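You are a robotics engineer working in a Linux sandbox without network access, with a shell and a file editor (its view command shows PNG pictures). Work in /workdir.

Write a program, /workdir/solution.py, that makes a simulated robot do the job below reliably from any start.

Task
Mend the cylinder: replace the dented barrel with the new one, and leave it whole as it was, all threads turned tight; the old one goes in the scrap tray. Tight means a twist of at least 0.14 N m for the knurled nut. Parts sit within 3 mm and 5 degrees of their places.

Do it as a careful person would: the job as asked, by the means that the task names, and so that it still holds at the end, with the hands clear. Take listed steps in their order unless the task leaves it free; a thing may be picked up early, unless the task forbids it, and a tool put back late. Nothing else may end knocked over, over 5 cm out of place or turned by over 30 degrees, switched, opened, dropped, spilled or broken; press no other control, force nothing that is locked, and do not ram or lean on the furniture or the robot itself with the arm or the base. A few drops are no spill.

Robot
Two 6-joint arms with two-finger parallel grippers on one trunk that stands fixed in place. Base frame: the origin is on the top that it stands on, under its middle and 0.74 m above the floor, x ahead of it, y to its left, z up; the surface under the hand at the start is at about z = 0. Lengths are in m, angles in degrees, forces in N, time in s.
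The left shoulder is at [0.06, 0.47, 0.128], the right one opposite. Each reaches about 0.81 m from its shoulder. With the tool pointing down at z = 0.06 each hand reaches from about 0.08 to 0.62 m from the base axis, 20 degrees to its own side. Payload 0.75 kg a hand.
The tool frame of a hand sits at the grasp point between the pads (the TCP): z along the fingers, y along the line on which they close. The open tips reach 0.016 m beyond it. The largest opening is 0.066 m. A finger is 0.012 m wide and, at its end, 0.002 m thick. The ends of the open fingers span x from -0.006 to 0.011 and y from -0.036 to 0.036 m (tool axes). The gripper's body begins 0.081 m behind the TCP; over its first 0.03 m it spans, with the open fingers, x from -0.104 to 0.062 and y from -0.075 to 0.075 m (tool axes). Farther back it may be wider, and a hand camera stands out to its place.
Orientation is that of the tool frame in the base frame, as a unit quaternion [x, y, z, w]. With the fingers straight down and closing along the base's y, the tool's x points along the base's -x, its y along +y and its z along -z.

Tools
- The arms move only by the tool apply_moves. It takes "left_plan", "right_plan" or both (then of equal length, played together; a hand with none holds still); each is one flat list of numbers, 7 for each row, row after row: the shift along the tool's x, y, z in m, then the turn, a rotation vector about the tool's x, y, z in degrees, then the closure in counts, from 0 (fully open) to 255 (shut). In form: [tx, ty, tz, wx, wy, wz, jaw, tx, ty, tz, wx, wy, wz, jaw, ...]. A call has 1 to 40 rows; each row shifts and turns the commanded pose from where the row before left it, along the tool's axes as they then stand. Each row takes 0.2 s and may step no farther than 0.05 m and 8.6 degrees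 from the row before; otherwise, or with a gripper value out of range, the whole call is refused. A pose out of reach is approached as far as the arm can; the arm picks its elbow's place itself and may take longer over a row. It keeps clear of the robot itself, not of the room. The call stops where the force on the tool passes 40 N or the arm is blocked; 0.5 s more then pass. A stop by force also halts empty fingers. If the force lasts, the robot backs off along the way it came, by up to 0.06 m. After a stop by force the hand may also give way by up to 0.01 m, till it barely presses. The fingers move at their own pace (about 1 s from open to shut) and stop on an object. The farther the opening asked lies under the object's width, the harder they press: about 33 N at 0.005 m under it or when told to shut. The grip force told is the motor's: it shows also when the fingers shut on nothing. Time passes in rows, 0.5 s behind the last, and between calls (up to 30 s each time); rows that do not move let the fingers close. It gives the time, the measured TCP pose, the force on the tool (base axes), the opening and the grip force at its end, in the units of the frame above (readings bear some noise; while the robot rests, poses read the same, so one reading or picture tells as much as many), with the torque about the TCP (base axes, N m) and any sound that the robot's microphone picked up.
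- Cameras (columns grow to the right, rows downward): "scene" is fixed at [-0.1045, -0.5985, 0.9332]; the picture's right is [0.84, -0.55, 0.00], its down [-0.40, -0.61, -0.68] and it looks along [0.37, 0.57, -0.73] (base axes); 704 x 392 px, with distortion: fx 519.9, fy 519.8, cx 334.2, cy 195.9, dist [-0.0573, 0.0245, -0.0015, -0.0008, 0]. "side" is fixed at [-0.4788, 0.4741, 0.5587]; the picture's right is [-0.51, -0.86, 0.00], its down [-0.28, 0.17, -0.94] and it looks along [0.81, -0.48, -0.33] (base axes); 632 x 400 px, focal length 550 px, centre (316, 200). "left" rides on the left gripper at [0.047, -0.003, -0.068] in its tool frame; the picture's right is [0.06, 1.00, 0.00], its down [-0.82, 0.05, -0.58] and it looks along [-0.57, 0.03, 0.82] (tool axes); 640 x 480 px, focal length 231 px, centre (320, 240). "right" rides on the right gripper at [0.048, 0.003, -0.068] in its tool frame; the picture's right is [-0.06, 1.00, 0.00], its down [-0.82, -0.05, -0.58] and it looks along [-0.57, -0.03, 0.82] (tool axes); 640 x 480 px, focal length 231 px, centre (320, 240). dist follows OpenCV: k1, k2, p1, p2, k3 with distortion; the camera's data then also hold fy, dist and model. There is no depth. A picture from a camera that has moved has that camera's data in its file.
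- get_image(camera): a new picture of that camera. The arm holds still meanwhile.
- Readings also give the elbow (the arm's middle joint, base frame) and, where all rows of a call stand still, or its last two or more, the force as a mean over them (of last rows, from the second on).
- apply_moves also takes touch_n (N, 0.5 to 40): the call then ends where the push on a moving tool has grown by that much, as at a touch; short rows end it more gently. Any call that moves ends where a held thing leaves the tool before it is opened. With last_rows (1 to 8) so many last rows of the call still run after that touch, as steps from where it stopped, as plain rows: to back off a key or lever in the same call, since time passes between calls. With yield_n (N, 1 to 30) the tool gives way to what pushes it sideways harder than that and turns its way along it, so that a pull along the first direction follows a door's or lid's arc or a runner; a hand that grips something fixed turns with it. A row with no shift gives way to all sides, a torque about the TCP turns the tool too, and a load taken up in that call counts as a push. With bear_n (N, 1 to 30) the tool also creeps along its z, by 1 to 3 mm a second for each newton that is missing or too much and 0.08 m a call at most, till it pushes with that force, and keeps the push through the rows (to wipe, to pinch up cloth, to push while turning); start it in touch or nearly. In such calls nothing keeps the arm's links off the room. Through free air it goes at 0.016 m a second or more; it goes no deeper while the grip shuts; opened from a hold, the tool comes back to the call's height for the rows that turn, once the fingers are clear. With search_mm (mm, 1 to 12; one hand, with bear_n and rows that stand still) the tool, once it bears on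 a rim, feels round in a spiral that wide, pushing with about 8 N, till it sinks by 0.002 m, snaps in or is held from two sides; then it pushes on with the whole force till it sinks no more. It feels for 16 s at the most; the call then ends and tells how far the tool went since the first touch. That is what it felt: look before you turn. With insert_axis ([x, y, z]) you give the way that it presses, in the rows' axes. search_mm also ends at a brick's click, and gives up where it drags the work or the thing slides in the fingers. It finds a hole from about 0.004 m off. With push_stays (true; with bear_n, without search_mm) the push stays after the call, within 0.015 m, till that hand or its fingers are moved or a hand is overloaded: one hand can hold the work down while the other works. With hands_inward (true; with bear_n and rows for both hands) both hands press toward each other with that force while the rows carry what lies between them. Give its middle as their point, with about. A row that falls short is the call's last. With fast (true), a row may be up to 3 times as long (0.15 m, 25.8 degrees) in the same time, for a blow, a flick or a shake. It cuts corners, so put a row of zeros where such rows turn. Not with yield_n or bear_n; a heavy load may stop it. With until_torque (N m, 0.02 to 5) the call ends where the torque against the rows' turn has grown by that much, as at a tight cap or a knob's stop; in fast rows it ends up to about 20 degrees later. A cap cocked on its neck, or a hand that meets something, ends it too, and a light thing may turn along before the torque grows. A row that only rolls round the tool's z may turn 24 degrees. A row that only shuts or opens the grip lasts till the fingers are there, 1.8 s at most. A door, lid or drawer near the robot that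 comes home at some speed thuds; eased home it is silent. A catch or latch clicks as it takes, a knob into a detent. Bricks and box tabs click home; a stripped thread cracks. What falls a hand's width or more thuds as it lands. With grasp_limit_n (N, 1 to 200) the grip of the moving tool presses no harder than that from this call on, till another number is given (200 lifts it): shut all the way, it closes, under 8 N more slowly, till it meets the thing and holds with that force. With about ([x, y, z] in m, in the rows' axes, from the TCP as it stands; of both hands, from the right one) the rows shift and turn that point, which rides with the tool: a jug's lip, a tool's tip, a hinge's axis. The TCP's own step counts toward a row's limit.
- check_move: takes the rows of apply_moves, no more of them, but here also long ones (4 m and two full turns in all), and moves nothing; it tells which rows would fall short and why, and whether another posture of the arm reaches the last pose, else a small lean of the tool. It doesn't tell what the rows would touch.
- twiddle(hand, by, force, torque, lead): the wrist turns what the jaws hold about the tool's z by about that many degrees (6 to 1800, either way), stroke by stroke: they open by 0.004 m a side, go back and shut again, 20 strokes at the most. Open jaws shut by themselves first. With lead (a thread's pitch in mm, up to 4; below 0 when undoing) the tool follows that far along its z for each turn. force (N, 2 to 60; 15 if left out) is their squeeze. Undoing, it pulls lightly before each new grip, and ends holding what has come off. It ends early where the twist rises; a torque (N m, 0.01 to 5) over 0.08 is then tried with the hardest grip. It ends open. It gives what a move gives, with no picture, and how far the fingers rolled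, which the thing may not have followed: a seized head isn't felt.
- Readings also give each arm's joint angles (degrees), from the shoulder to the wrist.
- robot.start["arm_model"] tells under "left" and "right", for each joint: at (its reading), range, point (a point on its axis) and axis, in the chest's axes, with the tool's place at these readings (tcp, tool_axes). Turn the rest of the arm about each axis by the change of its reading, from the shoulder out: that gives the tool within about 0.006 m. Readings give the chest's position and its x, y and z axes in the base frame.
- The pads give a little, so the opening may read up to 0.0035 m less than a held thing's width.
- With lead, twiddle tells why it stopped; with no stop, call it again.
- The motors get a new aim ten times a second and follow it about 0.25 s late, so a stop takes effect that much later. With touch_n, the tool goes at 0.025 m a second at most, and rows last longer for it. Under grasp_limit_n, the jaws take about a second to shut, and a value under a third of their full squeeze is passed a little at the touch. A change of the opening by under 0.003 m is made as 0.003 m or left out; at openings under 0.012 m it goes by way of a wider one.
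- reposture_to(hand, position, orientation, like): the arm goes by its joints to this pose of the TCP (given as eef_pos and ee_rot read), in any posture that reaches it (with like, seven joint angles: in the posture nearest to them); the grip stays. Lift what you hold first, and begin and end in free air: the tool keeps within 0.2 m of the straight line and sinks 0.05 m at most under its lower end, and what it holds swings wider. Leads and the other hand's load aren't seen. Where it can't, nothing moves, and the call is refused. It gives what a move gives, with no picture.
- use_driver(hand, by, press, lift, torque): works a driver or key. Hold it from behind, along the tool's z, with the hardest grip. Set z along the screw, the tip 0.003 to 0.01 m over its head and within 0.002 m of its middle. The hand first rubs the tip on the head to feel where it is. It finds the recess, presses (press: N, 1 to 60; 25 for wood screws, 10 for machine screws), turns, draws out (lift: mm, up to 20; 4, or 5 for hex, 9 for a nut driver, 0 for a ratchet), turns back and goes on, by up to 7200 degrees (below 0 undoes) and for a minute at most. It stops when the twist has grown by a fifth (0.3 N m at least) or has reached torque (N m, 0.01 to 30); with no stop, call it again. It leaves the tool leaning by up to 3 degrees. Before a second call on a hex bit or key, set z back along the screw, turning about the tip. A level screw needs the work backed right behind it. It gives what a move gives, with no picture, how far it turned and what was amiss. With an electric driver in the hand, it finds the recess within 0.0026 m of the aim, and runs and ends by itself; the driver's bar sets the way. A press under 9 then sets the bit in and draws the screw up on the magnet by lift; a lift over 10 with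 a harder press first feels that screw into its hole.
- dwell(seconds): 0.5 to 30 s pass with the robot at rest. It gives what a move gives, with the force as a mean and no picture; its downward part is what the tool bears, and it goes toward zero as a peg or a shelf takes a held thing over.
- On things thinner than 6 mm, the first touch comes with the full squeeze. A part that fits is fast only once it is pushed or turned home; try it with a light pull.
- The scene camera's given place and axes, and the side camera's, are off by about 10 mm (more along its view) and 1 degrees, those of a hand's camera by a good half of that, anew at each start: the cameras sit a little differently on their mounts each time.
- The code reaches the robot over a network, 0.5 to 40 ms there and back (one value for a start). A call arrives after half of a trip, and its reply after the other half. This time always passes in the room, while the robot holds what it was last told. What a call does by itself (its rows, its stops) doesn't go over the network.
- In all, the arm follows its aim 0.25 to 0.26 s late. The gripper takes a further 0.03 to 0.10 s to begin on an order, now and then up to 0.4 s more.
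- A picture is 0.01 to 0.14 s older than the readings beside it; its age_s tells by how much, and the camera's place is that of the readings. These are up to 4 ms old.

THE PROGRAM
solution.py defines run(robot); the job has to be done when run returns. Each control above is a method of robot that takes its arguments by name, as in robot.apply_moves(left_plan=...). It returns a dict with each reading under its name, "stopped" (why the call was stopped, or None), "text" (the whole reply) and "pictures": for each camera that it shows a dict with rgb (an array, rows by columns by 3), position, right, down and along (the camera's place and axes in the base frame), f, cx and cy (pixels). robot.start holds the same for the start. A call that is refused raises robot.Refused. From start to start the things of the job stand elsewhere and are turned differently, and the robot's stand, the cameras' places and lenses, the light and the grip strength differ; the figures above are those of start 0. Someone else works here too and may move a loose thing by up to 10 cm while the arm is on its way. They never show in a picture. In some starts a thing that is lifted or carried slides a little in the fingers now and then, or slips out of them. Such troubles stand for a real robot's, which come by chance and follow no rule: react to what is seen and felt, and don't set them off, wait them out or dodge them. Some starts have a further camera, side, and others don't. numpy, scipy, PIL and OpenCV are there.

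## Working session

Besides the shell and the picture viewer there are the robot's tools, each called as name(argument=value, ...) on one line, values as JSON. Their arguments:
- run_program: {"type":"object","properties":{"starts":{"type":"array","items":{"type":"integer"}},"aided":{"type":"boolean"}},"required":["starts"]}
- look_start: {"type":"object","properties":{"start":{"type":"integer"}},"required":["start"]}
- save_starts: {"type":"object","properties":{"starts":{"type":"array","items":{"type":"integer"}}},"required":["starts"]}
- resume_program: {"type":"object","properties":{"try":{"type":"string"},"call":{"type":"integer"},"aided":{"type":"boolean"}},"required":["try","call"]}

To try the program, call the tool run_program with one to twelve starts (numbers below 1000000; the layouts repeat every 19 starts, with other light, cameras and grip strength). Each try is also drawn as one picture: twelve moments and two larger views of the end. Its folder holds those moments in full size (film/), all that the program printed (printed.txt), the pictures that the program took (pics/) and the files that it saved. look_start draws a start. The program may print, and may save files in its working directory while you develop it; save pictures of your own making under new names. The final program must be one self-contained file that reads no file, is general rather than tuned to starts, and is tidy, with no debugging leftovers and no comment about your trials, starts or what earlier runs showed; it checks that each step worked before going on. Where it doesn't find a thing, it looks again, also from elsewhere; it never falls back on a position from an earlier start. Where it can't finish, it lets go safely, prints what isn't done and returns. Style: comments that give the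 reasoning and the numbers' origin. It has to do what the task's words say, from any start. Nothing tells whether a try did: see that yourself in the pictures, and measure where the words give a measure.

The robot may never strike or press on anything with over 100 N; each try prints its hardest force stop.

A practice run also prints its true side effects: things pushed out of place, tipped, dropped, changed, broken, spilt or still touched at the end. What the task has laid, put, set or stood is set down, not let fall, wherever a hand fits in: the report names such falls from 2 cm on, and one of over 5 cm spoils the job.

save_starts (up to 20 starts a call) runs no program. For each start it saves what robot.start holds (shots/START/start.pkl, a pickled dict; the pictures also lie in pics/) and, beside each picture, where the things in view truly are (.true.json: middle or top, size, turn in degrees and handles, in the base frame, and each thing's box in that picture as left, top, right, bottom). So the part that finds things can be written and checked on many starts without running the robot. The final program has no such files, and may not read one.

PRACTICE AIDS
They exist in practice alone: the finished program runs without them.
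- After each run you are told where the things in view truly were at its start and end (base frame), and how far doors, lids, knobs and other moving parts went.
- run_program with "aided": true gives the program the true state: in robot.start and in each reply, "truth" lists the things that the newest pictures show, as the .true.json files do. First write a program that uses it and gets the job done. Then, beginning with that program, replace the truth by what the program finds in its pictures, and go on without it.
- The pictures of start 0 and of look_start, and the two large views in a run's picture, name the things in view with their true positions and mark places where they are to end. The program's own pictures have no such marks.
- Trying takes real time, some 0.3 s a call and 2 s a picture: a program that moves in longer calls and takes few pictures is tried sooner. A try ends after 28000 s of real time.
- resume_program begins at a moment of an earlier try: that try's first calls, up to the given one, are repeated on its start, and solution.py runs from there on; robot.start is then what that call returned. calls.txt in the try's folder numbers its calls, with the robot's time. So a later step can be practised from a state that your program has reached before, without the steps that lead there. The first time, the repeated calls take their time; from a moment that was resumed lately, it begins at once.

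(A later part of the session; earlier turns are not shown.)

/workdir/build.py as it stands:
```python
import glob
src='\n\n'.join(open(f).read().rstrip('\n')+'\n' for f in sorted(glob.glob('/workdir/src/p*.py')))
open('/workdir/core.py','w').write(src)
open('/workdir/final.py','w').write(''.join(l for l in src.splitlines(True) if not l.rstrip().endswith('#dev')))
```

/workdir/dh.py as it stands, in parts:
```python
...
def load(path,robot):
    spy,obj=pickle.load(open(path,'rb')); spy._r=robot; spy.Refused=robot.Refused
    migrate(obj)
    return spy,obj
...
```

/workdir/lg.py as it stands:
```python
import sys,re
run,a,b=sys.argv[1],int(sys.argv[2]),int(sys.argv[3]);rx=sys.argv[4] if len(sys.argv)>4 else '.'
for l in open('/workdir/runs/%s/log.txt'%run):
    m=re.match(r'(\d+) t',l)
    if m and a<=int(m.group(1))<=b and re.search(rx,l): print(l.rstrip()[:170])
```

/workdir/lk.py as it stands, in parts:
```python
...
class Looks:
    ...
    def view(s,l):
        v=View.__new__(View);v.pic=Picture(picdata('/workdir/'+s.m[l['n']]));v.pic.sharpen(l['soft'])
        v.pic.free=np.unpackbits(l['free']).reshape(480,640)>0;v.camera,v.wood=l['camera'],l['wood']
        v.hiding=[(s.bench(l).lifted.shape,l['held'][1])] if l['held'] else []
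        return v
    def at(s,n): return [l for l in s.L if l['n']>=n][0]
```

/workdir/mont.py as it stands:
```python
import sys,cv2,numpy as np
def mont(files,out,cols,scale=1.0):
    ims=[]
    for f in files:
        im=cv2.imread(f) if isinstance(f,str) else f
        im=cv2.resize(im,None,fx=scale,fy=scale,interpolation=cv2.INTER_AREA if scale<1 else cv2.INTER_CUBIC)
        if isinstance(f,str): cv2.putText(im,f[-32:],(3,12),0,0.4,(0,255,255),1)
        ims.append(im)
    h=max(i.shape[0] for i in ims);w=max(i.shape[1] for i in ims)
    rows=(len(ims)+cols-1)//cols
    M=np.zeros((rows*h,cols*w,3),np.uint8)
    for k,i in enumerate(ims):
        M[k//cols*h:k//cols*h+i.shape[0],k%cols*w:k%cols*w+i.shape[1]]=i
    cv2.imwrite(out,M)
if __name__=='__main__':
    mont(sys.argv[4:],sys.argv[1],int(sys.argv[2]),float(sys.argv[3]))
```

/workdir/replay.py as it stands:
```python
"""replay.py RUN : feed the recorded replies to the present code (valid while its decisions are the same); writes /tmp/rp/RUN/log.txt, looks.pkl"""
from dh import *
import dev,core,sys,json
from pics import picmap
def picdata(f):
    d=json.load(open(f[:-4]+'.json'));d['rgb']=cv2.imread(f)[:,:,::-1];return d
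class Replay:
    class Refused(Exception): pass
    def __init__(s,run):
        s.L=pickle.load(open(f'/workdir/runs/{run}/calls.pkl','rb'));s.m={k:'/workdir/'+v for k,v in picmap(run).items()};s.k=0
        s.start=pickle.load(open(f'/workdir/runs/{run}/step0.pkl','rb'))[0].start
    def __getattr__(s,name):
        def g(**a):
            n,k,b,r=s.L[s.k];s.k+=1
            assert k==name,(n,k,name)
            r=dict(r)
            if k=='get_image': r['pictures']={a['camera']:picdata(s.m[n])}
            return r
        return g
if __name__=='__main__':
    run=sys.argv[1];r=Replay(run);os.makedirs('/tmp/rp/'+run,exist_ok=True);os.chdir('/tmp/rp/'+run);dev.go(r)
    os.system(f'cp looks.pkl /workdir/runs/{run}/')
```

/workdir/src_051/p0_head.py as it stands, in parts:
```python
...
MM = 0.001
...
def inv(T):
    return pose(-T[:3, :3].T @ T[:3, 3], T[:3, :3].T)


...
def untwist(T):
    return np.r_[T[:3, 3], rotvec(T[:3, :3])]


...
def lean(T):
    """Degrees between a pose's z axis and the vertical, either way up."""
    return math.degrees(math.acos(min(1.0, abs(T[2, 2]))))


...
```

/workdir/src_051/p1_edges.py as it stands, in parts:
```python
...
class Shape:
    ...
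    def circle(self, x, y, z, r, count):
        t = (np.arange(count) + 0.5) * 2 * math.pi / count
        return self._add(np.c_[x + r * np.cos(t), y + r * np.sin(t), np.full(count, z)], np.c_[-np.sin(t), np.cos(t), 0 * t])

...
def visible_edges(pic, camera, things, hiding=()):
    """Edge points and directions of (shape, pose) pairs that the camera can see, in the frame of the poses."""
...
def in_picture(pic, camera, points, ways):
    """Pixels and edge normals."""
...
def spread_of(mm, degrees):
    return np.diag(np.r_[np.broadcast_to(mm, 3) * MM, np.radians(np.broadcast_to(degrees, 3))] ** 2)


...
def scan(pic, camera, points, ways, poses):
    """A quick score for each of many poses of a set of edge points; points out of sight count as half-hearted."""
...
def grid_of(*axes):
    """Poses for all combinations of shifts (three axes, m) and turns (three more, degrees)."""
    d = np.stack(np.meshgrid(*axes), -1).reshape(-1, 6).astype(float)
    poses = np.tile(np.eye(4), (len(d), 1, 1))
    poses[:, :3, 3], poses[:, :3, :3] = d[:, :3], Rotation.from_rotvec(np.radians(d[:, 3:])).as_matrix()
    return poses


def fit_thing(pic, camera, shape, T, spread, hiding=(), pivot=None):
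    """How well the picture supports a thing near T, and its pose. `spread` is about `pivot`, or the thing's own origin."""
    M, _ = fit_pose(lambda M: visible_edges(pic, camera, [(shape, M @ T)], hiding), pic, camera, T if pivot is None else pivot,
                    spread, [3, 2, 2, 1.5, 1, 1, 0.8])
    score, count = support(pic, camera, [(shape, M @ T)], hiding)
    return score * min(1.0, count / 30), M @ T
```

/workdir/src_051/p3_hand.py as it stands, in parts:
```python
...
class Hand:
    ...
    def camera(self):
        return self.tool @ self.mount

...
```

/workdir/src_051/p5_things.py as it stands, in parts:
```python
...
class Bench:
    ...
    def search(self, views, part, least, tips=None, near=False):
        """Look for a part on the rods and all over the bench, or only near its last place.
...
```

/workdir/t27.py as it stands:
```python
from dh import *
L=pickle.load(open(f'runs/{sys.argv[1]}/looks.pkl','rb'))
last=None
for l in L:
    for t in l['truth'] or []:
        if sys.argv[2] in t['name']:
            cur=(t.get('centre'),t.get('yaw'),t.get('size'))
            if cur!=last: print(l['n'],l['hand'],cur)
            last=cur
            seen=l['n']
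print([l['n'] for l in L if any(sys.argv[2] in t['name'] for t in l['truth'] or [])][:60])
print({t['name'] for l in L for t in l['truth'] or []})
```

```bash
cd /workdir; cat runs/051_start318/printed.txt | cut -c1-200 | head -60; cat dev.py
```

```text
plan {('dented barrel', 1): 0.18281438967440833, ('end cover', 1): 0.4628646153313398, ('new barrel', 1): 0.5531151597493595}
272 injected slip; looking again
376 injected slip; looking again
403 the dented barrel is not where it was; looking again
426 no hand reaches the dented barrel; looking again
468 injected slip; looking again
490 no hand reaches the new barrel; looking again
512 no hand reaches the new barrel; looking again
534 no hand reaches the new barrel; looking again
556 no hand reaches the new barrel; looking again
578 no hand reaches the new barrel; looking again
600 no hand reaches the new barrel; looking again
622 no hand reaches the new barrel; looking again
644 no hand reaches the new barrel; looking again
666 no hand reaches the new barrel; looking again
688 no hand reaches the new barrel; looking again
710 no hand reaches the new barrel; looking again
FAIL 710 Trouble('gave up on the new barrel') ['    r=f(s,*a,**k)', '  File "/workdir/core.py", line 1965, in persist']
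"""dev harness: logs every step of core.Job into log.txt, checkpoints before each step"""
from dh import *
import core,traceback,functools
LOG=None;ROB=None
def log(*a):
    print(ROB.n,'t%.0f'%(ROB.log[-1][3].get('t',0) if ROB.log and 't' in ROB.log[-1][3] else ROB.t),*a,file=LOG,flush=True)
def fmt(T): d=untwist(T);return '[%.1f %.1f %.1f|%.1f %.1f %.1f]'%(*(d[:3]*1e3),*np.degrees(d[3:]))
def xy(T): return '(%.3f %.3f %.4f %d)'%(*T[:3,3],heading(T)) if T[2,2]>.999 else '(%.3f %.3f %.4f axis %d TIP %d)'%(*T[:3,3],math.degrees(math.atan2(T[1,2],T[0,2])),math.degrees(math.acos(max(-1,T[2,2]))))
def hook(cls,name,before=None,after=None):
    f=getattr(cls,name)
    @functools.wraps(f)
    def g(s,*a,**k):
        c=before(s,*a,**k) if before else None
        r=f(s,*a,**k)
        if after: after(s,r,c,*a,**k)
        return r
    setattr(cls,name,g)
def short(a): return {k:v for k,v in a.items() if 'plan' not in k}
def setup(robot):
    global LOG,ROB
    LOG=open('log.txt','w');ROB=robot;robot.t=0
    def call_after(s,r,c,rows,aim,**k):
        robot.t=s.reply['t']
        if r: log('  TWIST',s.name,k,'roll %.0f'%s.roll,'Mz %.2f'%s.torque)
        snd=[l for l in s.reply['text'].split('\n') if 'sound' in l or 'thud' in l or 'crack' in l or 'click' in l]
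        if snd: log('  SOUND',snd)
    hook(Hand,'call',None,call_after)
    hook(Hand,'locate',lambda s,*a:s.tool,lambda s,r,c,*a:s.score and log('   locate',s.name,r,'%.2f'%s.score,fmt(inv(c)@s.tool)))
    hook(Hand,'settle',lambda s,*a,**k:robot.n,lambda s,r,c,T,*a,**k:(not r or robot.n-c>5) and log('   settle',r,robot.n-c,fmt(inv(T)@s.tool)))
    hook(Job,'check_hold',lambda s,h,p:h.hold,lambda s,r,c,h,p:log('   hold %.2f'%h.hold_score,fmt(h.hold@inv(c)),h.gap))
    hook(Missing,'__init__',lambda s,p,v:log('   confirm',p.name,False,'%.2f'%p.score))
    hook(Job,'confirm',lambda s,p,v:p.pose,lambda s,r,c,p,v:log('   confirm',p.name,True,'%.2f'%p.score,fmt(inv(c)@p.pose) if c is not None else '',p.mounted,'rise %.1f'%(p.rise*1e3) if p.mounted else xy(p.pose)))
    hook(Job,'take',lambda s,h,p,t,g:log(' TAKE',p.name,h.name,'turn',t,'tilt %.0f'%math.degrees(math.acos(min(1,-g.pose[2,2]))),'WALL' if g.by_wall else '',xy(p.pose)),lambda s,r,c,h,*a:log(' taken',h.gap,h.reply[h.name+'_gripper_force']))
    hook(Job,'put',lambda s,h,w,stop=None:log(' PUT',h.part.name,w,'via' if stop else ''))
    hook(Job,'thread_on',lambda s,*a:robot.n,lambda s,r,c,h,T,l,w:log('  threaded',r,robot.n-c,fmt(inv(T)@h.held)))
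    hook(Hand,'dip',lambda s,d:s.held,lambda s,r,c,d:log('   dip %.1f'%(d*1e3),'from %.1f'%(c[2,3]*1e3),np.round((s.held-c)[:3,3]*1e3,1)))
    hook(Hand,'feel_to',lambda s,*a:robot.n,lambda s,r,c,T,st:log('  felt %.1f'%(r*1e3),robot.n-c,'off',np.round((s.tool-T)[:3,3]*1e3,1)))
    robot.moves=[]
    hook(Hand,'follow',lambda s,p:(s.q,s.aim,s.middle),lambda s,r,c,p:robot.moves.append((robot.n,s.name,*c,np.array(p),s.q,s.aim,bool(s.part))))
    hook(Hand,'roll_to',None,lambda s,r,c,roll,jaw,step=23.9,**k:jaw==SHUT and abs(roll)==SWING and log('    stroke %d %.2f gap %.4f'%(s.roll,s.torque,s.gap)))
    hook(Job,'survey',lambda s,h:log(' SURVEY'),lambda s,r,c,h:log(' surveyed',[xy(t.pose) for t in s.bench.trays()],xy(s.bench.stand),xy(s.bench.origin)))
    hook(Bench,'search',None,lambda s,r,c,v,p,least,tips=None,near=False:log('  search',p.name,'near'*near,'%.2f'%s.score,r is not None and xy(r),'best raw %.2f'%max([c[0] for c in s.cands]+[0])))
    hook(Tray,'confirm',lambda s,v:s.pose,lambda s,r,c,v:log('   tray',s.colour,r,fmt(inv(c)@s.pose)))
    hook(Job,'tighten',None,lambda s,r,c,h,n,z:log('  tighten',r,np.round(getattr(n,'torques',[]),2),h.gap,h.reply[h.name+'_gripper_force']))
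    hook(Job,'roll_out',lambda s,p:log(' ROLL',p.name,xy(p.pose)))
    hook(Job,'recover',lambda s:log(' RECOVER',s.hands[0].gap))
    hook(Job,'place_hand',None,lambda s,r,c,h,p:log('   place',h.name,h in s.placed,'soft %.1f'%h.softness))
    robot.looks=[]
    def looked(s,v,c,h):
        b=s.bench
        if v is None: return
        robot.looks.append(dict(n=robot.n,hand=h.name,camera=v.camera,wood=v.wood,soft=h.softness,free=np.packbits(v.pic.free),placed=h in s.placed,
            held=h.part and (h.part.name,h.held),truth=robot.truth,origin=h.base,
            parts=b and [(p.pose,p.mounted) for p in b.parts],trays=b and [b.scrap_tray.pose,b.parts_tray.pose]))
    hook(Job,'look',None,looked)
    def step(s,p,w):
        k=16-len(s.steps);log('STEP',k,p.name,w)
        keep=robot.log;robot.log=[];pickle.dump((robot,s),open('step%d.pkl'%k,'wb'));robot.log=keep
    hook(Job,'persist',step)
    def pr(*a): log('SAY',*a);print(robot.n,*a)
    core.print=pr
def go(robot,resume=None,do=Job.mend):
    if resume: robot,job=load(resume,robot)
    else: robot=Spy(robot);job=Job(robot)
    setup(robot)
    try: do(job);log('END')
    except Exception as e:
        log(traceback.format_exc());print('FAIL',robot.n,repr(e),traceback.format_exc().split('\n')[-5:-3])
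    finally: pickle.dump(robot.log,open('calls.pkl','wb'));pickle.dump(robot.moves,open('moves.pkl','wb'));pickle.dump(robot.looks,open('looks.pkl','wb'))

def drops(plan):
    """inject slip-outs: plan = {(part name, n-th lift of it)}; the fingers open at the end of that lift"""
    counts={}
    look=Job.look;take=Job.take;armed=[False]
    def take2(s,h,p,t,g):
        counts[p.name]=counts.get(p.name,0)+1;armed[0]=(p.name,counts[p.name]) in plan
        try: return take(s,h,p,t,g)
        finally: armed[0]=False
    def look2(s,h):
        if armed[0] and h.part:
            armed[0]=False;log(' DROP',h.part.name,xy(h.held))
            h.set_jaw(float(243*(1-min(h.gap+.006,.066)/.066)));h.set_jaw(SHUT);h.set_jaw(SHUT)
        return look(s,h)
    Job.take=take2;Job.look=look2
def start_no():
    import re;return int(re.search(r'start(\d+)',os.getcwd()).group(1))

def verify(job):
    """turn each nut on in small steps and note at which torque it starts to follow"""
    for nut in job.bench.nuts:
        hand,turn,grasp=job.takings(nut)[0][1:]
        job.reach_for(hand,nut,turn,grasp)
        job.regrip(hand,nut,0,-30);hand.roll_to(-20,hand.ajar,3)
        idle=[]
        for k in range(4): hand.roll_to(hand.roll+3,hand.ajar);idle.append(hand.torque)
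        hand.set_jaw(SHUT);rows=[]
        def yaw():
            ROB.get_image(camera='scene')
            c=[t for t in ROB.truth if t['name']=='end cover'][0]['centre'];o=(nut.seat[:3,3]-job.bench.stand[:3,3])
            return min([t for t in ROB.truth if t['name']=='knurled nut'],key=lambda t:norm((np.array(t['centre'])-c-o)[:2]))['yaw']
        y0=yaw()
        for k in range(16):
            hand.roll_to(hand.roll+3,SHUT);tq=hand.torque;d=wrap(y0-yaw());rows.append('%.2f/%d'%(tq,d))
            if d>=4: break
        log('VERIFY',nut.name,'idle %.3f'%np.mean(idle),*rows)
        job.back_off(hand,nut)
def mend_verify(job):
    job.mend();log('MENDED');verify(job)

def carry_drops(plan):
    """inject slip-outs in mid-carry: plan = {(part name, n-th carry of it): share of the way}"""
    counts={};armed=[None]
    put=Job.put;fly=Job.fly_over;through=Hand.go_through;call=Hand.call;state={'fly':False}
    def put2(s,h,w,stop=None):
        counts[h.part.name]=counts.get(h.part.name,0)+1;armed[0]=plan.get((h.part.name,counts[h.part.name]))
        try: return put(s,h,w,stop)
        finally: armed[0]=None
    def call2(s,rows,aim,**k):
        if armed[0] is not None and s.part and len(rows)>6 and sum(norm(r[:2]) for r in rows)>.03:
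            n=max(1,int(armed[0]*(len(rows)-1)));armed[0]=None
            jaw=float(243*(1-min(s.gap+.006,.066)/.066))
            rows=[list(r) for r in rows[:n+2]]
            for r in rows[n:]: r[6]=jaw
            call(s,rows+[[0]*6+[jaw]]*2,aim);call(s,[[0]*6+[SHUT]]*2,aim);s.aim=s.q.copy();s.anchor()
            log(' DROP',s.part.name,xy(s.held))
            raise Trouble('injected slip')
        return call(s,rows,aim,**k)
    Job.put=put2;Hand.call=call2
def random_drops(seed,count=2,names=None):
    r=np.random.default_rng(seed)
    opts=[('nut %d'%k,n) for k in (1,2,3,4) for n in (1,2)]+[('end cover',1),('end cover',2),('dented barrel',1),('new barrel',1)]
    if names: opts=[o for o in opts if o[0] in names]
    plan={opts[i]:float(r.uniform(.1,.9)) for i in r.choice(len(opts),count,replace=False)}
    print('plan',plan);carry_drops(plan)
def resume_lost(robot,run,step,call,hand,no_ends=False):
    """resume just after a slip in step `step`; only that step is done"""
    start=robot.start
    spy,job=load(f'/workdir/runs/{run}/step{step}.pkl',robot);spy.n=call;spy.log=[]
    setup(spy)
    h=[x for x in job.hands if x.name==hand][0];job.hands.sort(key=lambda x:x is not h);job.parked={job.hands[1]}
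    for x in job.hands: x.read(start);x.aim=x.q.copy()
    h.jaw=SHUT;h.anchor();p,w=job.steps[0];p.pose,p.mounted,p.laid=None,False,None
    if no_ends:
        g=Part.grasps;Part.grasps=lambda s,T,m:[x for x in g(s,T,m) if abs(x.width-.02)>1e-6]
    try: job.persist(p,w);log('END')
    except Exception as e: log(traceback.format_exc());print('FAIL',repr(e))
    finally: pickle.dump(spy.log,open('calls.pkl','wb'));pickle.dump(spy.looks,open('looks.pkl','wb'))
def resume_step(robot,run,step):
    """resume at the start of a step; only that step is done"""
    spy,job=load(f'/workdir/runs/{run}/step{step}.pkl',robot);spy.log=[]
    setup(spy)
    try: job.persist(*job.steps[0]);log('END')
    except Exception as e: log(traceback.format_exc());print('FAIL',repr(e))
    finally: pickle.dump(spy.log,open('calls.pkl','wb'));pickle.dump(spy.looks,open('looks.pkl','wb'))
```

```bash
cd /workdir; python3 lg.py 051_start312 470 600 | cut -c1-260; cat pics.py
```

```text
470 t938    confirm new barrel True 0.81 [-0.2 0.0 0.0|-0.4 0.2 0.0] False (0.320 0.114 0.0269 axis 30 TIP 90)
479 t949   felt 0.4 9 off [-0.1 -0.2  0.4]
482 t952    hold 0.89 [-0.0 0.3 -0.5|-0.1 0.5 0.1] 0.0512
482 t952    locate left True 0.93 [0.1 0.0 -0.2|0.0 -0.1 0.0]
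482 t952  taken 0.0512 33.1
482 t952  PUT new barrel onto the cylinder via
485 t959    hold 0.76 [-0.1 0.2 0.2|0.2 0.9 -0.3] 0.0512
485 t959    locate left True 0.82 [0.9 0.3 -0.2|0.2 0.3 -0.2]
487 t962    hold 0.77 [0.1 -0.1 -0.1|-0.1 -0.5 0.1] 0.0512
496 t971   felt 2.3 9 off [ 1.  -1.6  2.2]
499 t974    locate left True 0.87 [0.6 -0.7 0.2|0.1 0.0 0.0]
499 t974    confirm new barrel True 0.85 [-0.8 -0.2 -0.5|-0.0 0.0 0.0] False (0.351 0.129 0.0004 -81)
499 t974  TAKE new barrel left turn 36 tilt 15  (0.351 0.129 0.0004 -81)
502 t980    confirm new barrel True 0.88 [1.2 -0.9 0.2|-0.0 -0.0 0.0] False (0.350 0.128 0.0006 -81)
504 t982    confirm new barrel True 0.85 [-0.3 0.2 0.4|-0.0 0.0 0.0] False (0.351 0.128 0.0010 -81)
510 t989   felt 0.1 6 off [ 0.2 -0.2  0.1]
513 t993    hold 0.83 [-0.7 -0.0 -1.1|-0.1 -0.1 0.0] 0.052
513 t993  taken 0.052 32.7
513 t993  PUT new barrel onto the cylinder
516 t998    hold 0.92 [0.0 -0.0 -0.1|0.1 -0.0 -0.0] 0.052
516 t998    locate left True 0.87 [-0.5 0.5 0.7|0.0 0.1 -0.0]
517 t1000   felt 0.0 1 off [ 0.6 -0.8 -1.6]
518 t1000    hold 0.88 [-0.0 -0.0 0.0|-0.0 -0.0 0.0] 0.052
518 t1000    locate left True 0.84 [-0.1 0.2 0.0|0.0 0.1 0.0]
523 t1004    hold 0.86 [0.0 0.0 -0.0|0.0 0.1 -0.0] 0.052
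523 t1004    locate left True 0.82 [-0.0 0.0 0.2|-0.0 0.1 -0.0]
524 t1005    dip 9.1 from 174.6 [ 0.  -0.4 -7.6]
524 t1005   threaded True 8 [-0.0 -0.4 97.0|-0.4 0.6 -0.3]
530 t1013   felt 0.6 6 off [-0.1  0.2  0.6]
531 t1013    hold 0.91 [0.3 -0.0 -0.2|0.1 0.3 -0.0] 0.052
531 t1013    locate left True 0.81 [-0.5 0.1 0.3|0.0 0.2 -0.0]
532 t1014    dip 9.2 from 109.7 [-0.3  0.4 -8.2]
532 t1014   threaded True 8 [-0.6 -0.5 31.5|-0.3 1.0 0.1]
540 t1022   felt 1.3 8 off [0.  0.2 1.3]
543 t1025    locate left True 0.86 [-0.2 0.4 0.2|0.0 -0.1 -0.0]
543 t1025    confirm new barrel True 0.92 [0.0 0.0 -0.2|0.0 0.0 0.0] True rise 0.1
543 t1025 STEP 7 end cover onto the cylinder
543 t1025  TAKE end cover right turn 0 tilt 15  (0.222 -0.510 0.0058 -1)
548 t1037    confirm end cover True 0.95 [0.0 -0.2 0.2|0.0 0.0 -0.1] False (0.222 -0.510 0.0060 -1)
550 t1039    confirm end cover True 0.85 [0.2 0.0 0.3|-0.0 -0.0 -0.1] False (0.222 -0.510 0.0063 -1)
555 t1044   felt 0.0 5 off [ 0.3 -0.5 -0.6]
558 t1048    hold 0.28 [0.0 0.0 -0.0|0.0 0.0 0.0] 0.0595
558 t1048  taken 0.0595 32.8
558 t1048  PUT end cover onto the cylinder
561 t1056 SAY stopped in row 24 (right hand): the force on the tool passed its limit at 46 N (the readings are from after the stop); the commanded pose is now the measure
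561 t1056  RECOVER 0.0602
561 t1056  PUT end cover to one side
565 t1065    hold 0.16 [0.0 0.0 -0.0|0.0 0.0 0.0] 0.0602
567 t1068    hold 0.14 [0.0 0.0 -0.0|0.0 0.0 0.0] 0.0602
571 t1072   felt 13.5 4 off [ 3.5  1.  13.1]
574 t1077    hold 0.16 [0.0 0.0 -0.0|0.0 0.0 0.0] 0.0595
576 t1080    hold 0.16 [0.0 0.0 -0.0|0.0 0.0 0.0] 0.0595
582 t1087   felt 0.0 6 off [ 1.  -0.4 -0.4]
585 t1089    confirm end cover True 0.95 [-13.9 3.0 3.1|-0.0 0.0 8.5] False (0.257 -0.493 0.0062 10)
585 t1089  SURVEY
588 t1098    locate right True 0.83 [0.0 0.7 -0.2|-0.0 -0.1 0.1]
590 t1105    locate right True 0.88 [-0.1 -0.1 -0.9|-0.3 0.1 -0.0]
592 t1111    locate right True 0.84 [0.2 -0.1 -0.2|-0.1 0.0 -0.0]
594 t1115    locate right True 0.87 [-0.1 -0.2 -0.1|-0.0 0.0 -0.0]
596 t1118    locate right True 0.84 [0.4 0.2 -0.3|-0.1 -0.1 0.1]
596 t1118  surveyed ['(0.252 -0.235 0.0000 72)', '(0.203 0.284 0.0000 -86)'] (0.194 -0.040 0.0000 2) (0.001 -0.020 0.0000 1)
596 t1118   search end cover  0.79 (0.257 -0.493 0.0048 10) best raw 0.79
598 t1132   search end cover near 0.85 (0.257 -0.493 0.0065 10) best raw 0.85
598 t1132  TAKE end cover right turn 0 tilt 0  (0.257 -0.493 0.0065 10)
600 t1135    confirm end cover True 0.90 [-0.1 0.1 0.1|0.0 0.0 0.1] False (0.257 -0.493 0.0066 10)
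"""pics.py RUN call [call...] -> v/m.png montage of the pictures taken at (or next after) these calls"""
import sys,glob,os
from mont import mont
def picmap(run):
    calls=[int(l.split()[0]) for l in open(f'runs/{run}/calls.txt') if 'get_image' in l]
    fs=[f for f in sorted(glob.glob(f'runs/{run}/pics/*.png'),key=lambda f:int(os.path.basename(f).split('_')[0])) if not os.path.basename(f).startswith('000')]
    return dict(zip(calls[len(calls)-len(fs):],fs))
if __name__=='__main__':
    m=picmap(sys.argv[1]);fs=[m[min(c for c in m if c>=int(a))] for a in sys.argv[2:]]
    print(fs);mont(fs,'v/m.png',2 if len(fs)<5 else 3,1.0 if len(fs)<5 else .75)
```

```bash
cd /workdir; python3 pics.py 051_start312 550 558 565 574; sed -n 556,563p runs/051_start312/calls.txt | cut -c1-300; python3 t27.py 051_start312 "end cover" | tail -30
```

```text
['runs/051_start312/pics/602_right.png', 'runs/051_start312/pics/610_right.png', 'runs/051_start312/pics/618_right.png', 'runs/051_start312/pics/627_right.png']
556 1046.0 s apply_moves
557 1048.3 s apply_moves
558 1048.3 s get_image
559 1050.2 s apply_moves
560 1055.5 s apply_moves
561 1056.3 s reposture_to
562 1058.4 s apply_moves
563 1063.1 s apply_moves
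7 right ([0.185, -0.025, 0.149], -90.0, [0.06, 0.06, 0.027])
269 right ([0.185, -0.025, 0.197], -90.0, [0.06, 0.06, 0.027])
276 right ([0.102, -0.244, 0.014], -158.0, [0.06, 0.06, 0.027])
299 right ([0.102, -0.245, 0.099], -157.0, [0.06, 0.06, 0.027])
307 right ([0.134, -0.351, 0.014], 141.0, [0.06, 0.06, 0.027])
329 right ([0.132, -0.352, 0.097], 141.0, [0.06, 0.06, 0.027])
331 right ([0.238, -0.503, 0.092], 86.0, [0.06, 0.06, 0.027])
333 right ([0.241, -0.501, 0.032], 86.0, [0.06, 0.06, 0.027])
348 right ([0.196, -0.495, 0.014], 86.0, [0.06, 0.06, 0.027])
558 right ([0.192, -0.494, 0.103], 86.0, [0.06, 0.06, 0.027])
565 right ([0.32, -0.43, 0.098], 103.0, [0.06, 0.06, 0.027])
567 right ([0.319, -0.43, 0.03], 103.0, [0.06, 0.06, 0.027])
574 right ([0.229, -0.482, 0.104], 101.0, [0.06, 0.06, 0.027])
576 right ([0.23, -0.482, 0.03], 101.0, [0.06, 0.06, 0.027])
585 right ([0.232, -0.479, 0.014], 99.0, [0.06, 0.06, 0.027])
611 right ([0.231, -0.479, 0.1], 99.0, [0.06, 0.06, 0.027])
614 right ([0.187, -0.024, 0.189], 90.0, [0.06, 0.06, 0.027])
616 right ([0.186, -0.024, 0.177], 90.0, [0.06, 0.06, 0.027])
631 right ([0.185, -0.026, 0.149], 90.0, [0.06, 0.06, 0.027])
790 right ([0.185, -0.026, 0.148], 90.0, [0.06, 0.06, 0.027])
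[7, 9, 11, 13, 15, 18, 20, 22, 24, 26, 31, 68, 71, 73, 84, 88, 125, 129, 131, 142, 146, 181, 185, 187, 198, 202, 233, 236, 238, 250, 254, 256, 269, 276, 278, 280, 282, 284, 286, 288, 290, 299, 307, 309, 311, 313, 315, 317, 319, 321, 329, 331, 333, 348, 353, 355, 357, 359, 361, 363]
{'blue parts tray', 'leaflet', 'scrap tray', 'knurled nut', 'dented barrel', 'new barrel', 'end cover'}
```

View /workdir/v/m.png

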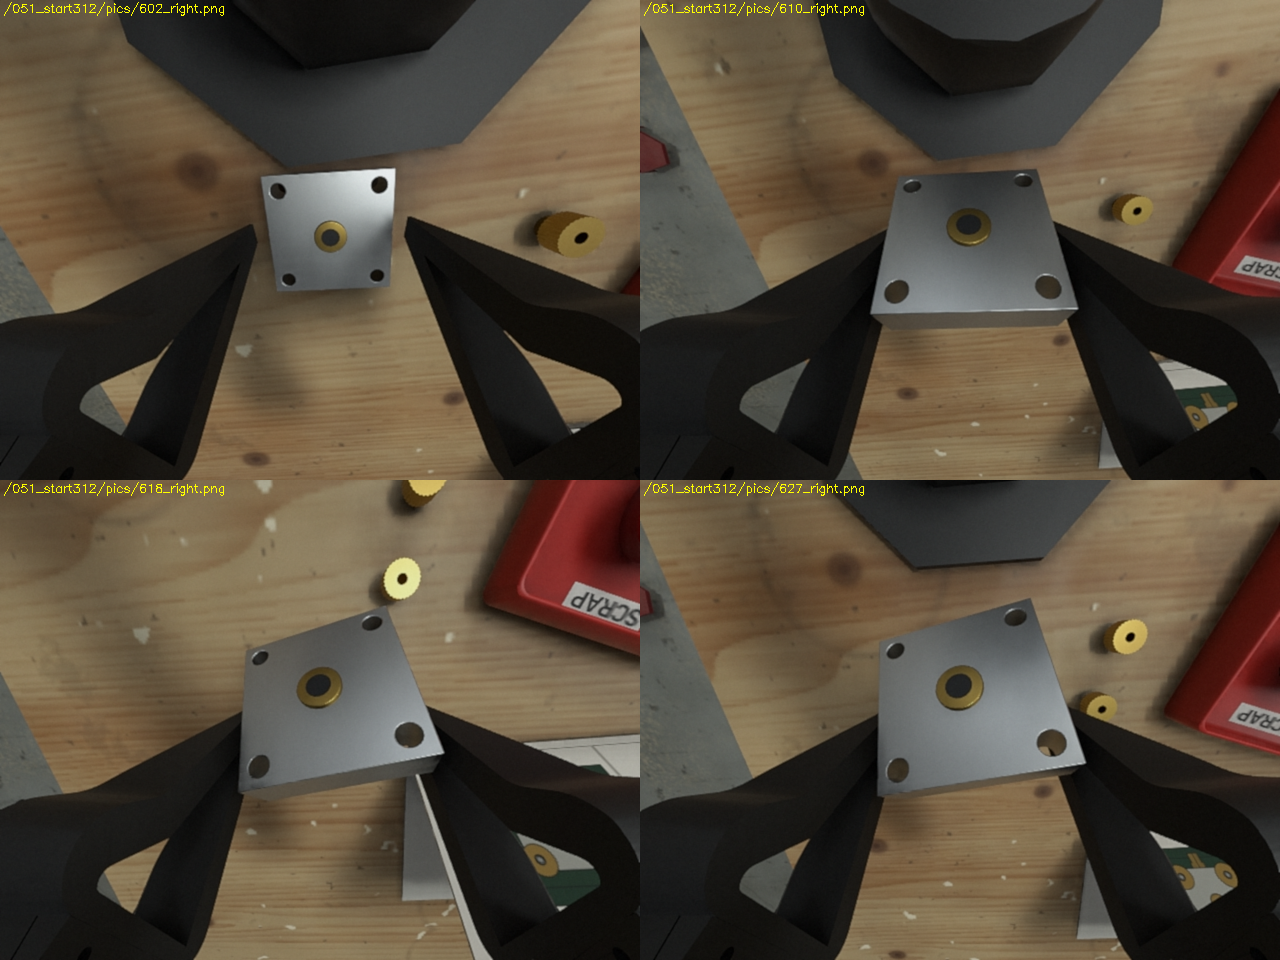

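```bash
cd /workdir; cat > t35.py <<'E'
import pickle,sys,numpy as np
L=pickle.load(open('runs/%s/calls.pkl'%sys.argv[1],'rb'))
a,b=int(sys.argv[2]),int(sys.argv[3])
print(len(L),L[0][:2])
for c in L:
    if a<=c[0]<=b:
        r=c[3]
        hand='right' if any('right' in k for k in c[2]) or c[2].get('hand')=='right' or c[2].get('camera')=='right' else 'left'
        print(c[0],c[1],{k:(len(v)//7 if 'plan' in k else v) for k,v in c[2].items() if k not in('like','orientation')},r.get(hand+'_eef_pos'),r.get(hand+'_ee_rot'),r.get(hand+'_joint angles'),r.get(hand+'_force'),r.get('stopped'))
E
python3 t35.py 051_start312 555 565; cat ov.py; cat lk.py
```

```text
1036 (1, 'get_image')
555 apply_moves {'right_plan': 3} [0.1959, -0.498, 0.0208] [-0.003, 0.988, -0.006, -0.152] [-7.4, -11.8, 0.0, 149.8, -3.4, 59.5, -5.7] [0.4, 0.1, 2.8] None
556 apply_moves {'right_plan': 2} [0.1961, -0.498, 0.0205] [-0.003, 0.988, -0.006, -0.151] [-7.4, -11.8, 0.0, 149.8, -3.4, 59.3, -5.7] [3.0, -1.8, 10.8] None
557 apply_moves {'right_plan': 9} [0.1961, -0.4974, 0.1082] [0.001, 0.99, -0.008, -0.142] [-7.2, -26.3, 0.0, 140.6, -2.9, 81.8, -6.3] [4.6, 0.1, -5.6] None
558 get_image {'camera': 'right'} None None None None None
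559 apply_moves {'right_plan': 5} [0.1933, -0.4968, 0.2053] [0.006, 0.99, -0.008, -0.141] [-7.2, -32.1, 0.0, 125.3, -2.9, 102.8, -6.8] [1.6, 0.3, -5.6] None
560 apply_moves {'right_plan': 25} [0.2062, -0.0826, 0.1844] [-0.03, 0.99, -0.068, -0.12] [65.1, 20.0, 0.0, 72.5, 9.0, 100.6, 62.3] [3.7, 7.3, -0.1] stopped in row 24 (right hand): the force on the tool passed its limit at 46 N (the readings are from after the stop); the commanded pose is now the measured one
561 reposture_to {'hand': 'right', 'position': [0.20691204571535166, -0.0806374831220844, 0.1866524130672571]} [0.2053, -0.0825, 0.1815] [-0.03, 0.989, -0.073, -0.122] [65.2, 20.4, 0.0, 72.5, 9.0, 100.8, 62.4] [-2.7, -6.1, -3.4] None
562 apply_moves {'right_plan': 3} [0.2069, -0.0808, 0.1993] [-0.025, 0.988, -0.086, -0.125] [65.2, 21.9, 0.0, 67.1, 8.9, 106.2, 63.7] [-2.6, -8.2, -3.9] None
563 apply_moves {'right_plan': 21} [0.3342, -0.4336, 0.2051] [-0.023, 0.988, -0.018, -0.154] [7.6, -3.6, 0.0, 100.6, -0.1, 101.0, 5.0] [-5.6, 0.6, -4.6] None
564 apply_moves {'right_plan': 6} [0.333, -0.4339, 0.1026] [-0.033, 0.988, -0.016, -0.15] [7.6, 1.3, 0.0, 115.1, -0.1, 81.0, 3.8] [-0.8, -0.4, 0.1] None
565 get_image {'camera': 'right'} None None None None None
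"""ov.py RUN:call:partidx ... -> overlay of a part's edges (green supported, red not) -> v/m.png"""
from lk import *
def overlay(K,n,idx,s=4,T=None):
    l=K.at(n);v=K.view(l);b=K.bench(l);p=b.parts[idx];T=p.pose if T is None else T
    sc,T=b.sight(v,p,T,6)
    others=[(STAND,b.stand)]+[(o.shape,o.pose) for o in b.standing() if o is not p]+v.hiding
    pts,ways=visible_edges(v.pic,v.camera,[(p.shape,T)],others);px,nm=in_picture(v.pic,v.camera,pts,ways)
    off,sure=v.pic.edges_near(px,nm,2);ok=np.minimum(1.5*(sure*np.exp(-.5*(off/.7)**2)).max(1),1)
    c=px.mean(0).astype(int);h=int(max(np.ptp(px,axis=0).max()/2+10,30));s=240/h
    M=np.array([[s,0,240-s*c[0]],[0,s,240-s*c[1]]]);im=cv2.warpAffine(v.pic.rgb[:,:,::-1],M,(480,480),flags=cv2.INTER_CUBIC)
    for q,o in zip(px,ok): cv2.circle(im,tuple(np.rint(M@np.r_[q,1]).astype(int)),2,(0,int(255*o),int(255*(1-o))),-1)
    cv2.putText(im,'%s %d %.2f'%(K.run,l['n'],sc),(3,14),0,.5,(0,255,255));return im
if __name__=='__main__':
    Ks={};ims=[]
    for a in sys.argv[1:]:
        r,n,i=a.split(':');Ks.setdefault(r,None);Ks[r]=Ks[r] or Looks(r);ims.append(overlay(Ks[r],int(n),int(i)))
    while len(ims)%3: ims.append(ims[0]*0)
    cv2.imwrite('v/m.png',np.vstack([np.hstack(ims[k:k+3]) for k in range(0,len(ims),3)]))
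"""recorded looks as Views"""
from dh import *
from replay import picdata,picmap
import copy
class Looks:
    def __init__(s,run):
        s.run=run;s.L=pickle.load(open(f'/workdir/runs/{run}/looks.pkl','rb'));s.m=picmap(run)
        spy,s.job=pickle.load(open(f'/workdir/runs/{run}/step0.pkl','rb'));migrate(s.job);s.stand=s.job.bench.stand
        c=[t for t in spy.start['truth'] if t['name']=='end cover'][0]['centre']
        s.off=s.stand[:2,3]-c[:2];s.yaw=wrap(heading(s.stand)-[t for t in spy.start['truth'] if t['name']=='end cover'][0]['yaw'],90);s.c=np.array(c)
    def to_map(s,p): return s.stand[:3,3]*[1,1,0]+spin(s.yaw)[:3,:3]@(np.array(p)-s.c*[1,1,0])
    def bench(s,l):
        b=Bench(s.stand);b.bare=s.job.bench.bare;b.origin=s.job.bench.origin
        for p,(T,m) in zip(b.parts,l['parts']): p.pose,p.mounted=T,m
        b.scrap_tray.pose,b.parts_tray.pose=l['trays']
        if l['held']: b.lifted=[p for p in b.parts if p.name==l['held'][0]][0]
        return b
    def view(s,l):
        v=View.__new__(View);v.pic=Picture(picdata('/workdir/'+s.m[l['n']]));v.pic.sharpen(l['soft'])
        v.pic.free=np.unpackbits(l['free']).reshape(480,640)>0;v.camera,v.wood=l['camera'],l['wood']
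        v.hiding=[(s.bench(l).lifted.shape,l['held'][1])] if l['held'] else []
        return v
    def at(s,n): return [l for l in s.L if l['n']>=n][0]
```

```bash
cd /workdir; python3 build.py; cat > t36.py <<'E'
from lk import *
K=Looks(sys.argv[1]);ims=[]
for n in map(int,sys.argv[2:]):
    l=K.at(n);v=K.view(l);shape,T=v.hiding[0]
    h=[x for x in K.job.hands if x.name==l['hand']][0]
    tool=v.camera@inv(h.mount);hold=inv(tool)@T
    spread=spread_of([2,0.5,2],[0.5,2,0.5])
    slides=np.arange(-20,20.1,1.2)*MM
    holds=grid_of(slides,[0],slides,[0],np.arange(-40,41,2),[0])@hold
    points,ways=visible_edges(v.pic,inv(hold)@h.mount,[(shape,np.eye(4))])
    best=(0,hold)
    for H in holds[np.argsort(-scan(v.pic,h.mount,points[::2],ways[::2],holds))[:6]]:
        best=max(best,fit_thing(v.pic,h.mount,shape,H,spread,pivot=np.eye(4)),key=first)
    d=untwist(best[1]@inv(hold));print(n,best[0],np.round(d[:3]*1e3,1),np.round(np.degrees(d[3:]),1),'lean',lean(T),lean(tool@best[1]))
    im=v.pic.rgb[:,:,::-1].copy()
    for H,c in((hold,(0,0,255)),(best[1],(0,255,0))):
        pts,w=visible_edges(v.pic,h.mount,[(shape,H)]);px,_=in_picture(v.pic,h.mount,pts,w)
        for q in px: cv2.circle(im,tuple(np.rint(q).astype(int)),1,c,-1)
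    ims.append(im)
cv2.imwrite('v/m.png',np.hstack(ims))
E
python3 t36.py 051_start312 558 565
```

```text
558 0.46350935655265 [ 9.2 -0.   6.4] [ -0.1 -37.5  -0. ] lean 1.1313660970392174 38.661857655644404
565 0.2794921841017253 [-10.8   0.3 -12.9] [ 0.5 40.2 -0.4] lean 0.266549467230873 40.438347044867214
```

View /workdir/v/m.png

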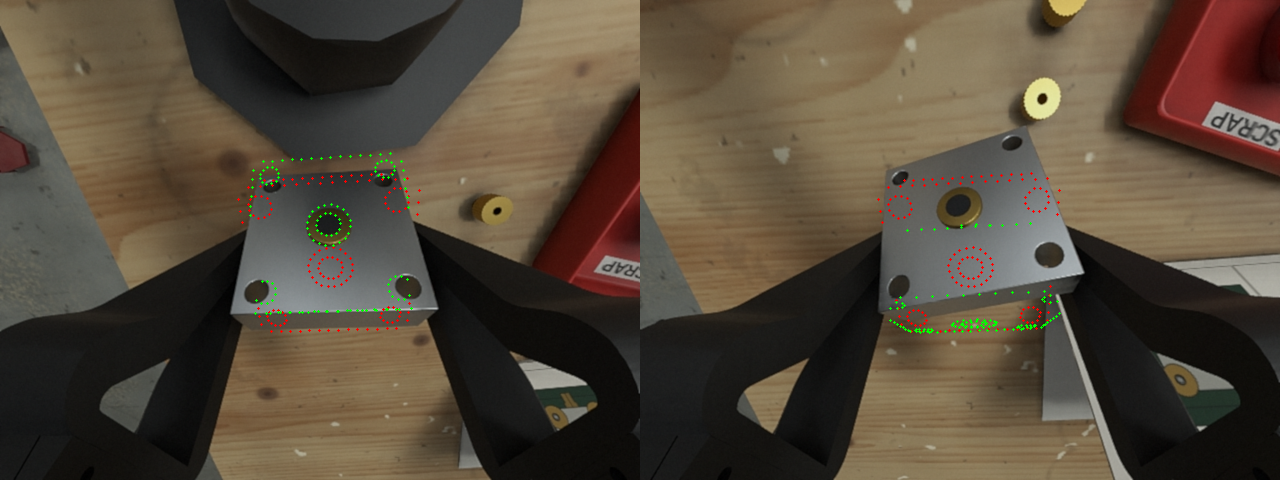

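```bash
cd /workdir; cat > t37.py <<'E'
import glob,re,collections,numpy as np
S=collections.defaultdict(list)
for f in sorted(glob.glob('runs/0[345]*_start*/log.txt')):
    run=f.split('/')[1]
    if int(run[:3])<36: continue
    part=None;tip=''
    for l in open(f):
        m=re.search(r'TAKE (\w+ \w+) .*tilt (\d+)(.*)',l)
        if m: part=m.group(1) if 'nut' not in m.group(1) else 'nut';tip='TIP' if 'TIP' in l else 'WALL' if 'WALL' in l else '';tilt=m.group(2)
        m=re.search(r'^(\d+) .*hold ([\d.]+) \[(.*)\|(.*)\]',l)
        if m:
            s=float(m.group(2));d=np.array(m.group(3).split()+m.group(4).split(),float);S[part,tip].append(s)
            if s<.6 or abs(d[4])>9 or np.hypot(d[0],d[2])>7: print(run,m.group(1),part,tip,tilt,s,d)
for k,v in S.items(): print(k,len(v),np.percentile(v,[0,1,5,50]).round(2))
E
python3 t37.py | tail -120
```

```text
038_start75 565 nut  0 0.93 [-0.2  0.   8.7  0.1 -1.7  0. ]
041_start130 478 nut  0 0.97 [ 0.4 -0.   7.1 -0.2  0.4 -0. ]
041_start131 424 nut  6 0.91 [ 1.5 -0.   9.   0.4 -2.  -0. ]
041_start141 244 nut  0 0.93 [ 0.2 -0.   9.5  0.   0.2 -0. ]
042_start150 511 nut  0 0.96 [ 0.2 -0.1 10.2  0.1  1.4 -0. ]
046_start308 548 nut  6 0.93 [-1.6 -0.1  8.2  0.  -0.3  0. ]
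051_start312 329 end cover TIP 165 0.32 [0. 0. 0. 0. 0. 0.]
051_start312 331 end cover TIP 165 0.3 [0. 0. 0. 0. 0. 0.]
051_start312 333 end cover TIP 165 0.24 [0. 0. 0. 0. 0. 0.]
051_start312 558 end cover  15 0.28 [ 0.  0. -0.  0.  0.  0.]
051_start312 565 end cover  15 0.16 [ 0.  0. -0.  0.  0.  0.]
051_start312 567 end cover  15 0.14 [ 0.  0. -0.  0.  0.  0.]
051_start312 574 end cover  15 0.16 [ 0.  0. -0.  0.  0.  0.]
051_start312 576 end cover  15 0.16 [ 0.  0. -0.  0.  0.  0.]
051_start315 391 end cover TIP 135 0.67 [ 5.4 -0.3  9.3  0.2 21.8 -0.1]
051_start315 395 end cover TIP 135 0.8 [-3.5  0.4  8.4 -0.1  0.3 -0.1]
051_start316 299 end cover TIP 0 0.39 [0. 0. 0. 0. 0. 0.]
051_start316 302 end cover TIP 0 0.36 [0. 0. 0. 0. 0. 0.]
051_start316 304 end cover TIP 0 0.36 [0. 0. 0. 0. 0. 0.]
051_start319 125 nut  0 0.83 [ 0.2 -0.1 13.5  0.5  0.5 -0. ]
('new barrel', 'TIP') 18 [0.61 0.62 0.64 0.78]
('new barrel', '') 350 [0.61 0.66 0.71 0.81]
('nut', '') 1837 [0.73 0.81 0.87 0.96]
('end cover', '') 441 [0.14 0.45 0.81 0.94]
('dented barrel', '') 214 [0.71 0.72 0.75 0.84]
('new barrel', 'WALL') 25 [0.61 0.62 0.64 0.77]
('nut', 'TIP') 434 [0.77 0.83 0.88 0.94]
('dented barrel', 'TIP') 24 [0.77 0.77 0.79 0.87]
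('end cover', 'TIP') 47 [0.24 0.27 0.33 0.81]
```

```bash
cd /workdir; python3 lg.py 051_start312 269 350 'TAKE|PUT|SAY|search|hold|confirm|DROP|felt' | cut -c1-200;  python3 pics.py 051_start312 290 299 307 321 329 348
```

```text
269 t533    hold 0.91 [-0.2 -0.0 0.6|0.1 0.4 -0.0] 0.0595
269 t533  PUT end cover to one side
272 t538  DROP end cover (0.207 -0.114 0.1930 91)
272 t538 SAY injected slip; looking again
284 t565   search end cover  0.83 (0.119 -0.262 0.0060 24) best raw 0.83
286 t578   search end cover near 0.91 (0.119 -0.262 0.0058 24) best raw 0.91
286 t578  TAKE end cover right turn 0 tilt 6  (0.119 -0.262 0.0058 24)
288 t588    confirm end cover True 0.92 [-0.3 -0.9 -0.2|0.0 0.0 -0.0] False (0.119 -0.262 0.0055 24)
290 t590    confirm end cover True 0.92 [0.2 0.1 0.3|-0.0 -0.0 -0.0] False (0.119 -0.262 0.0058 24)
296 t596   felt 0.5 6 off [ 0.1 -0.   0.5]
299 t600    hold 0.90 [0.1 0.0 0.1|0.1 -0.0 -0.0] 0.0595
299 t600  PUT end cover to one side
302 t605  DROP end cover (0.209 -0.328 0.0903 16)
302 t605 SAY injected slip; looking again
315 t634   search end cover  0.75 (0.154 -0.368 0.0218 axis -56 TIP 179) best raw 0.75
317 t656   search end cover near 0.84 (0.155 -0.368 0.0215 axis 53 TIP 179) best raw 0.84
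317 t656  TAKE end cover right turn 270 tilt 165  (0.155 -0.368 0.0215 axis 53 TIP 179)
319 t666    confirm end cover True 0.88 [0.1 -0.3 -0.1|0.0 -0.0 0.0] False (0.154 -0.368 0.0217 axis 35 TIP 180)
321 t668    confirm end cover True 0.80 [0.2 0.1 -0.8|-0.0 -0.0 0.0] False (0.154 -0.368 0.0225 axis 22 TIP 179)
326 t674   felt 0.0 5 off [ 0.5  0.2 -0.3]
329 t678    hold 0.32 [0.0 0.0 0.0|0.0 0.0 0.0] 0.0597
329 t678  PUT end cover to one side via
331 t681    hold 0.30 [0.0 0.0 0.0|0.0 0.0 0.0] 0.0595
333 t684    hold 0.24 [0.0 0.0 0.0|0.0 0.0 0.0] 0.0597
345 t696   felt 0.0 8 off [-0.9 -0.2 -0.9]
348 t699    confirm end cover False 0.17
348 t699 SAY the end cover is not where it was; looking again
['runs/051_start312/pics/332_right.png', 'runs/051_start312/pics/341_right.png', 'runs/051_start312/pics/349_right.png', 'runs/051_start312/pics/365_right.png', 'runs/051_start312/pics/373_right.png', 'runs/051_start312/pics/393_right.png']
```

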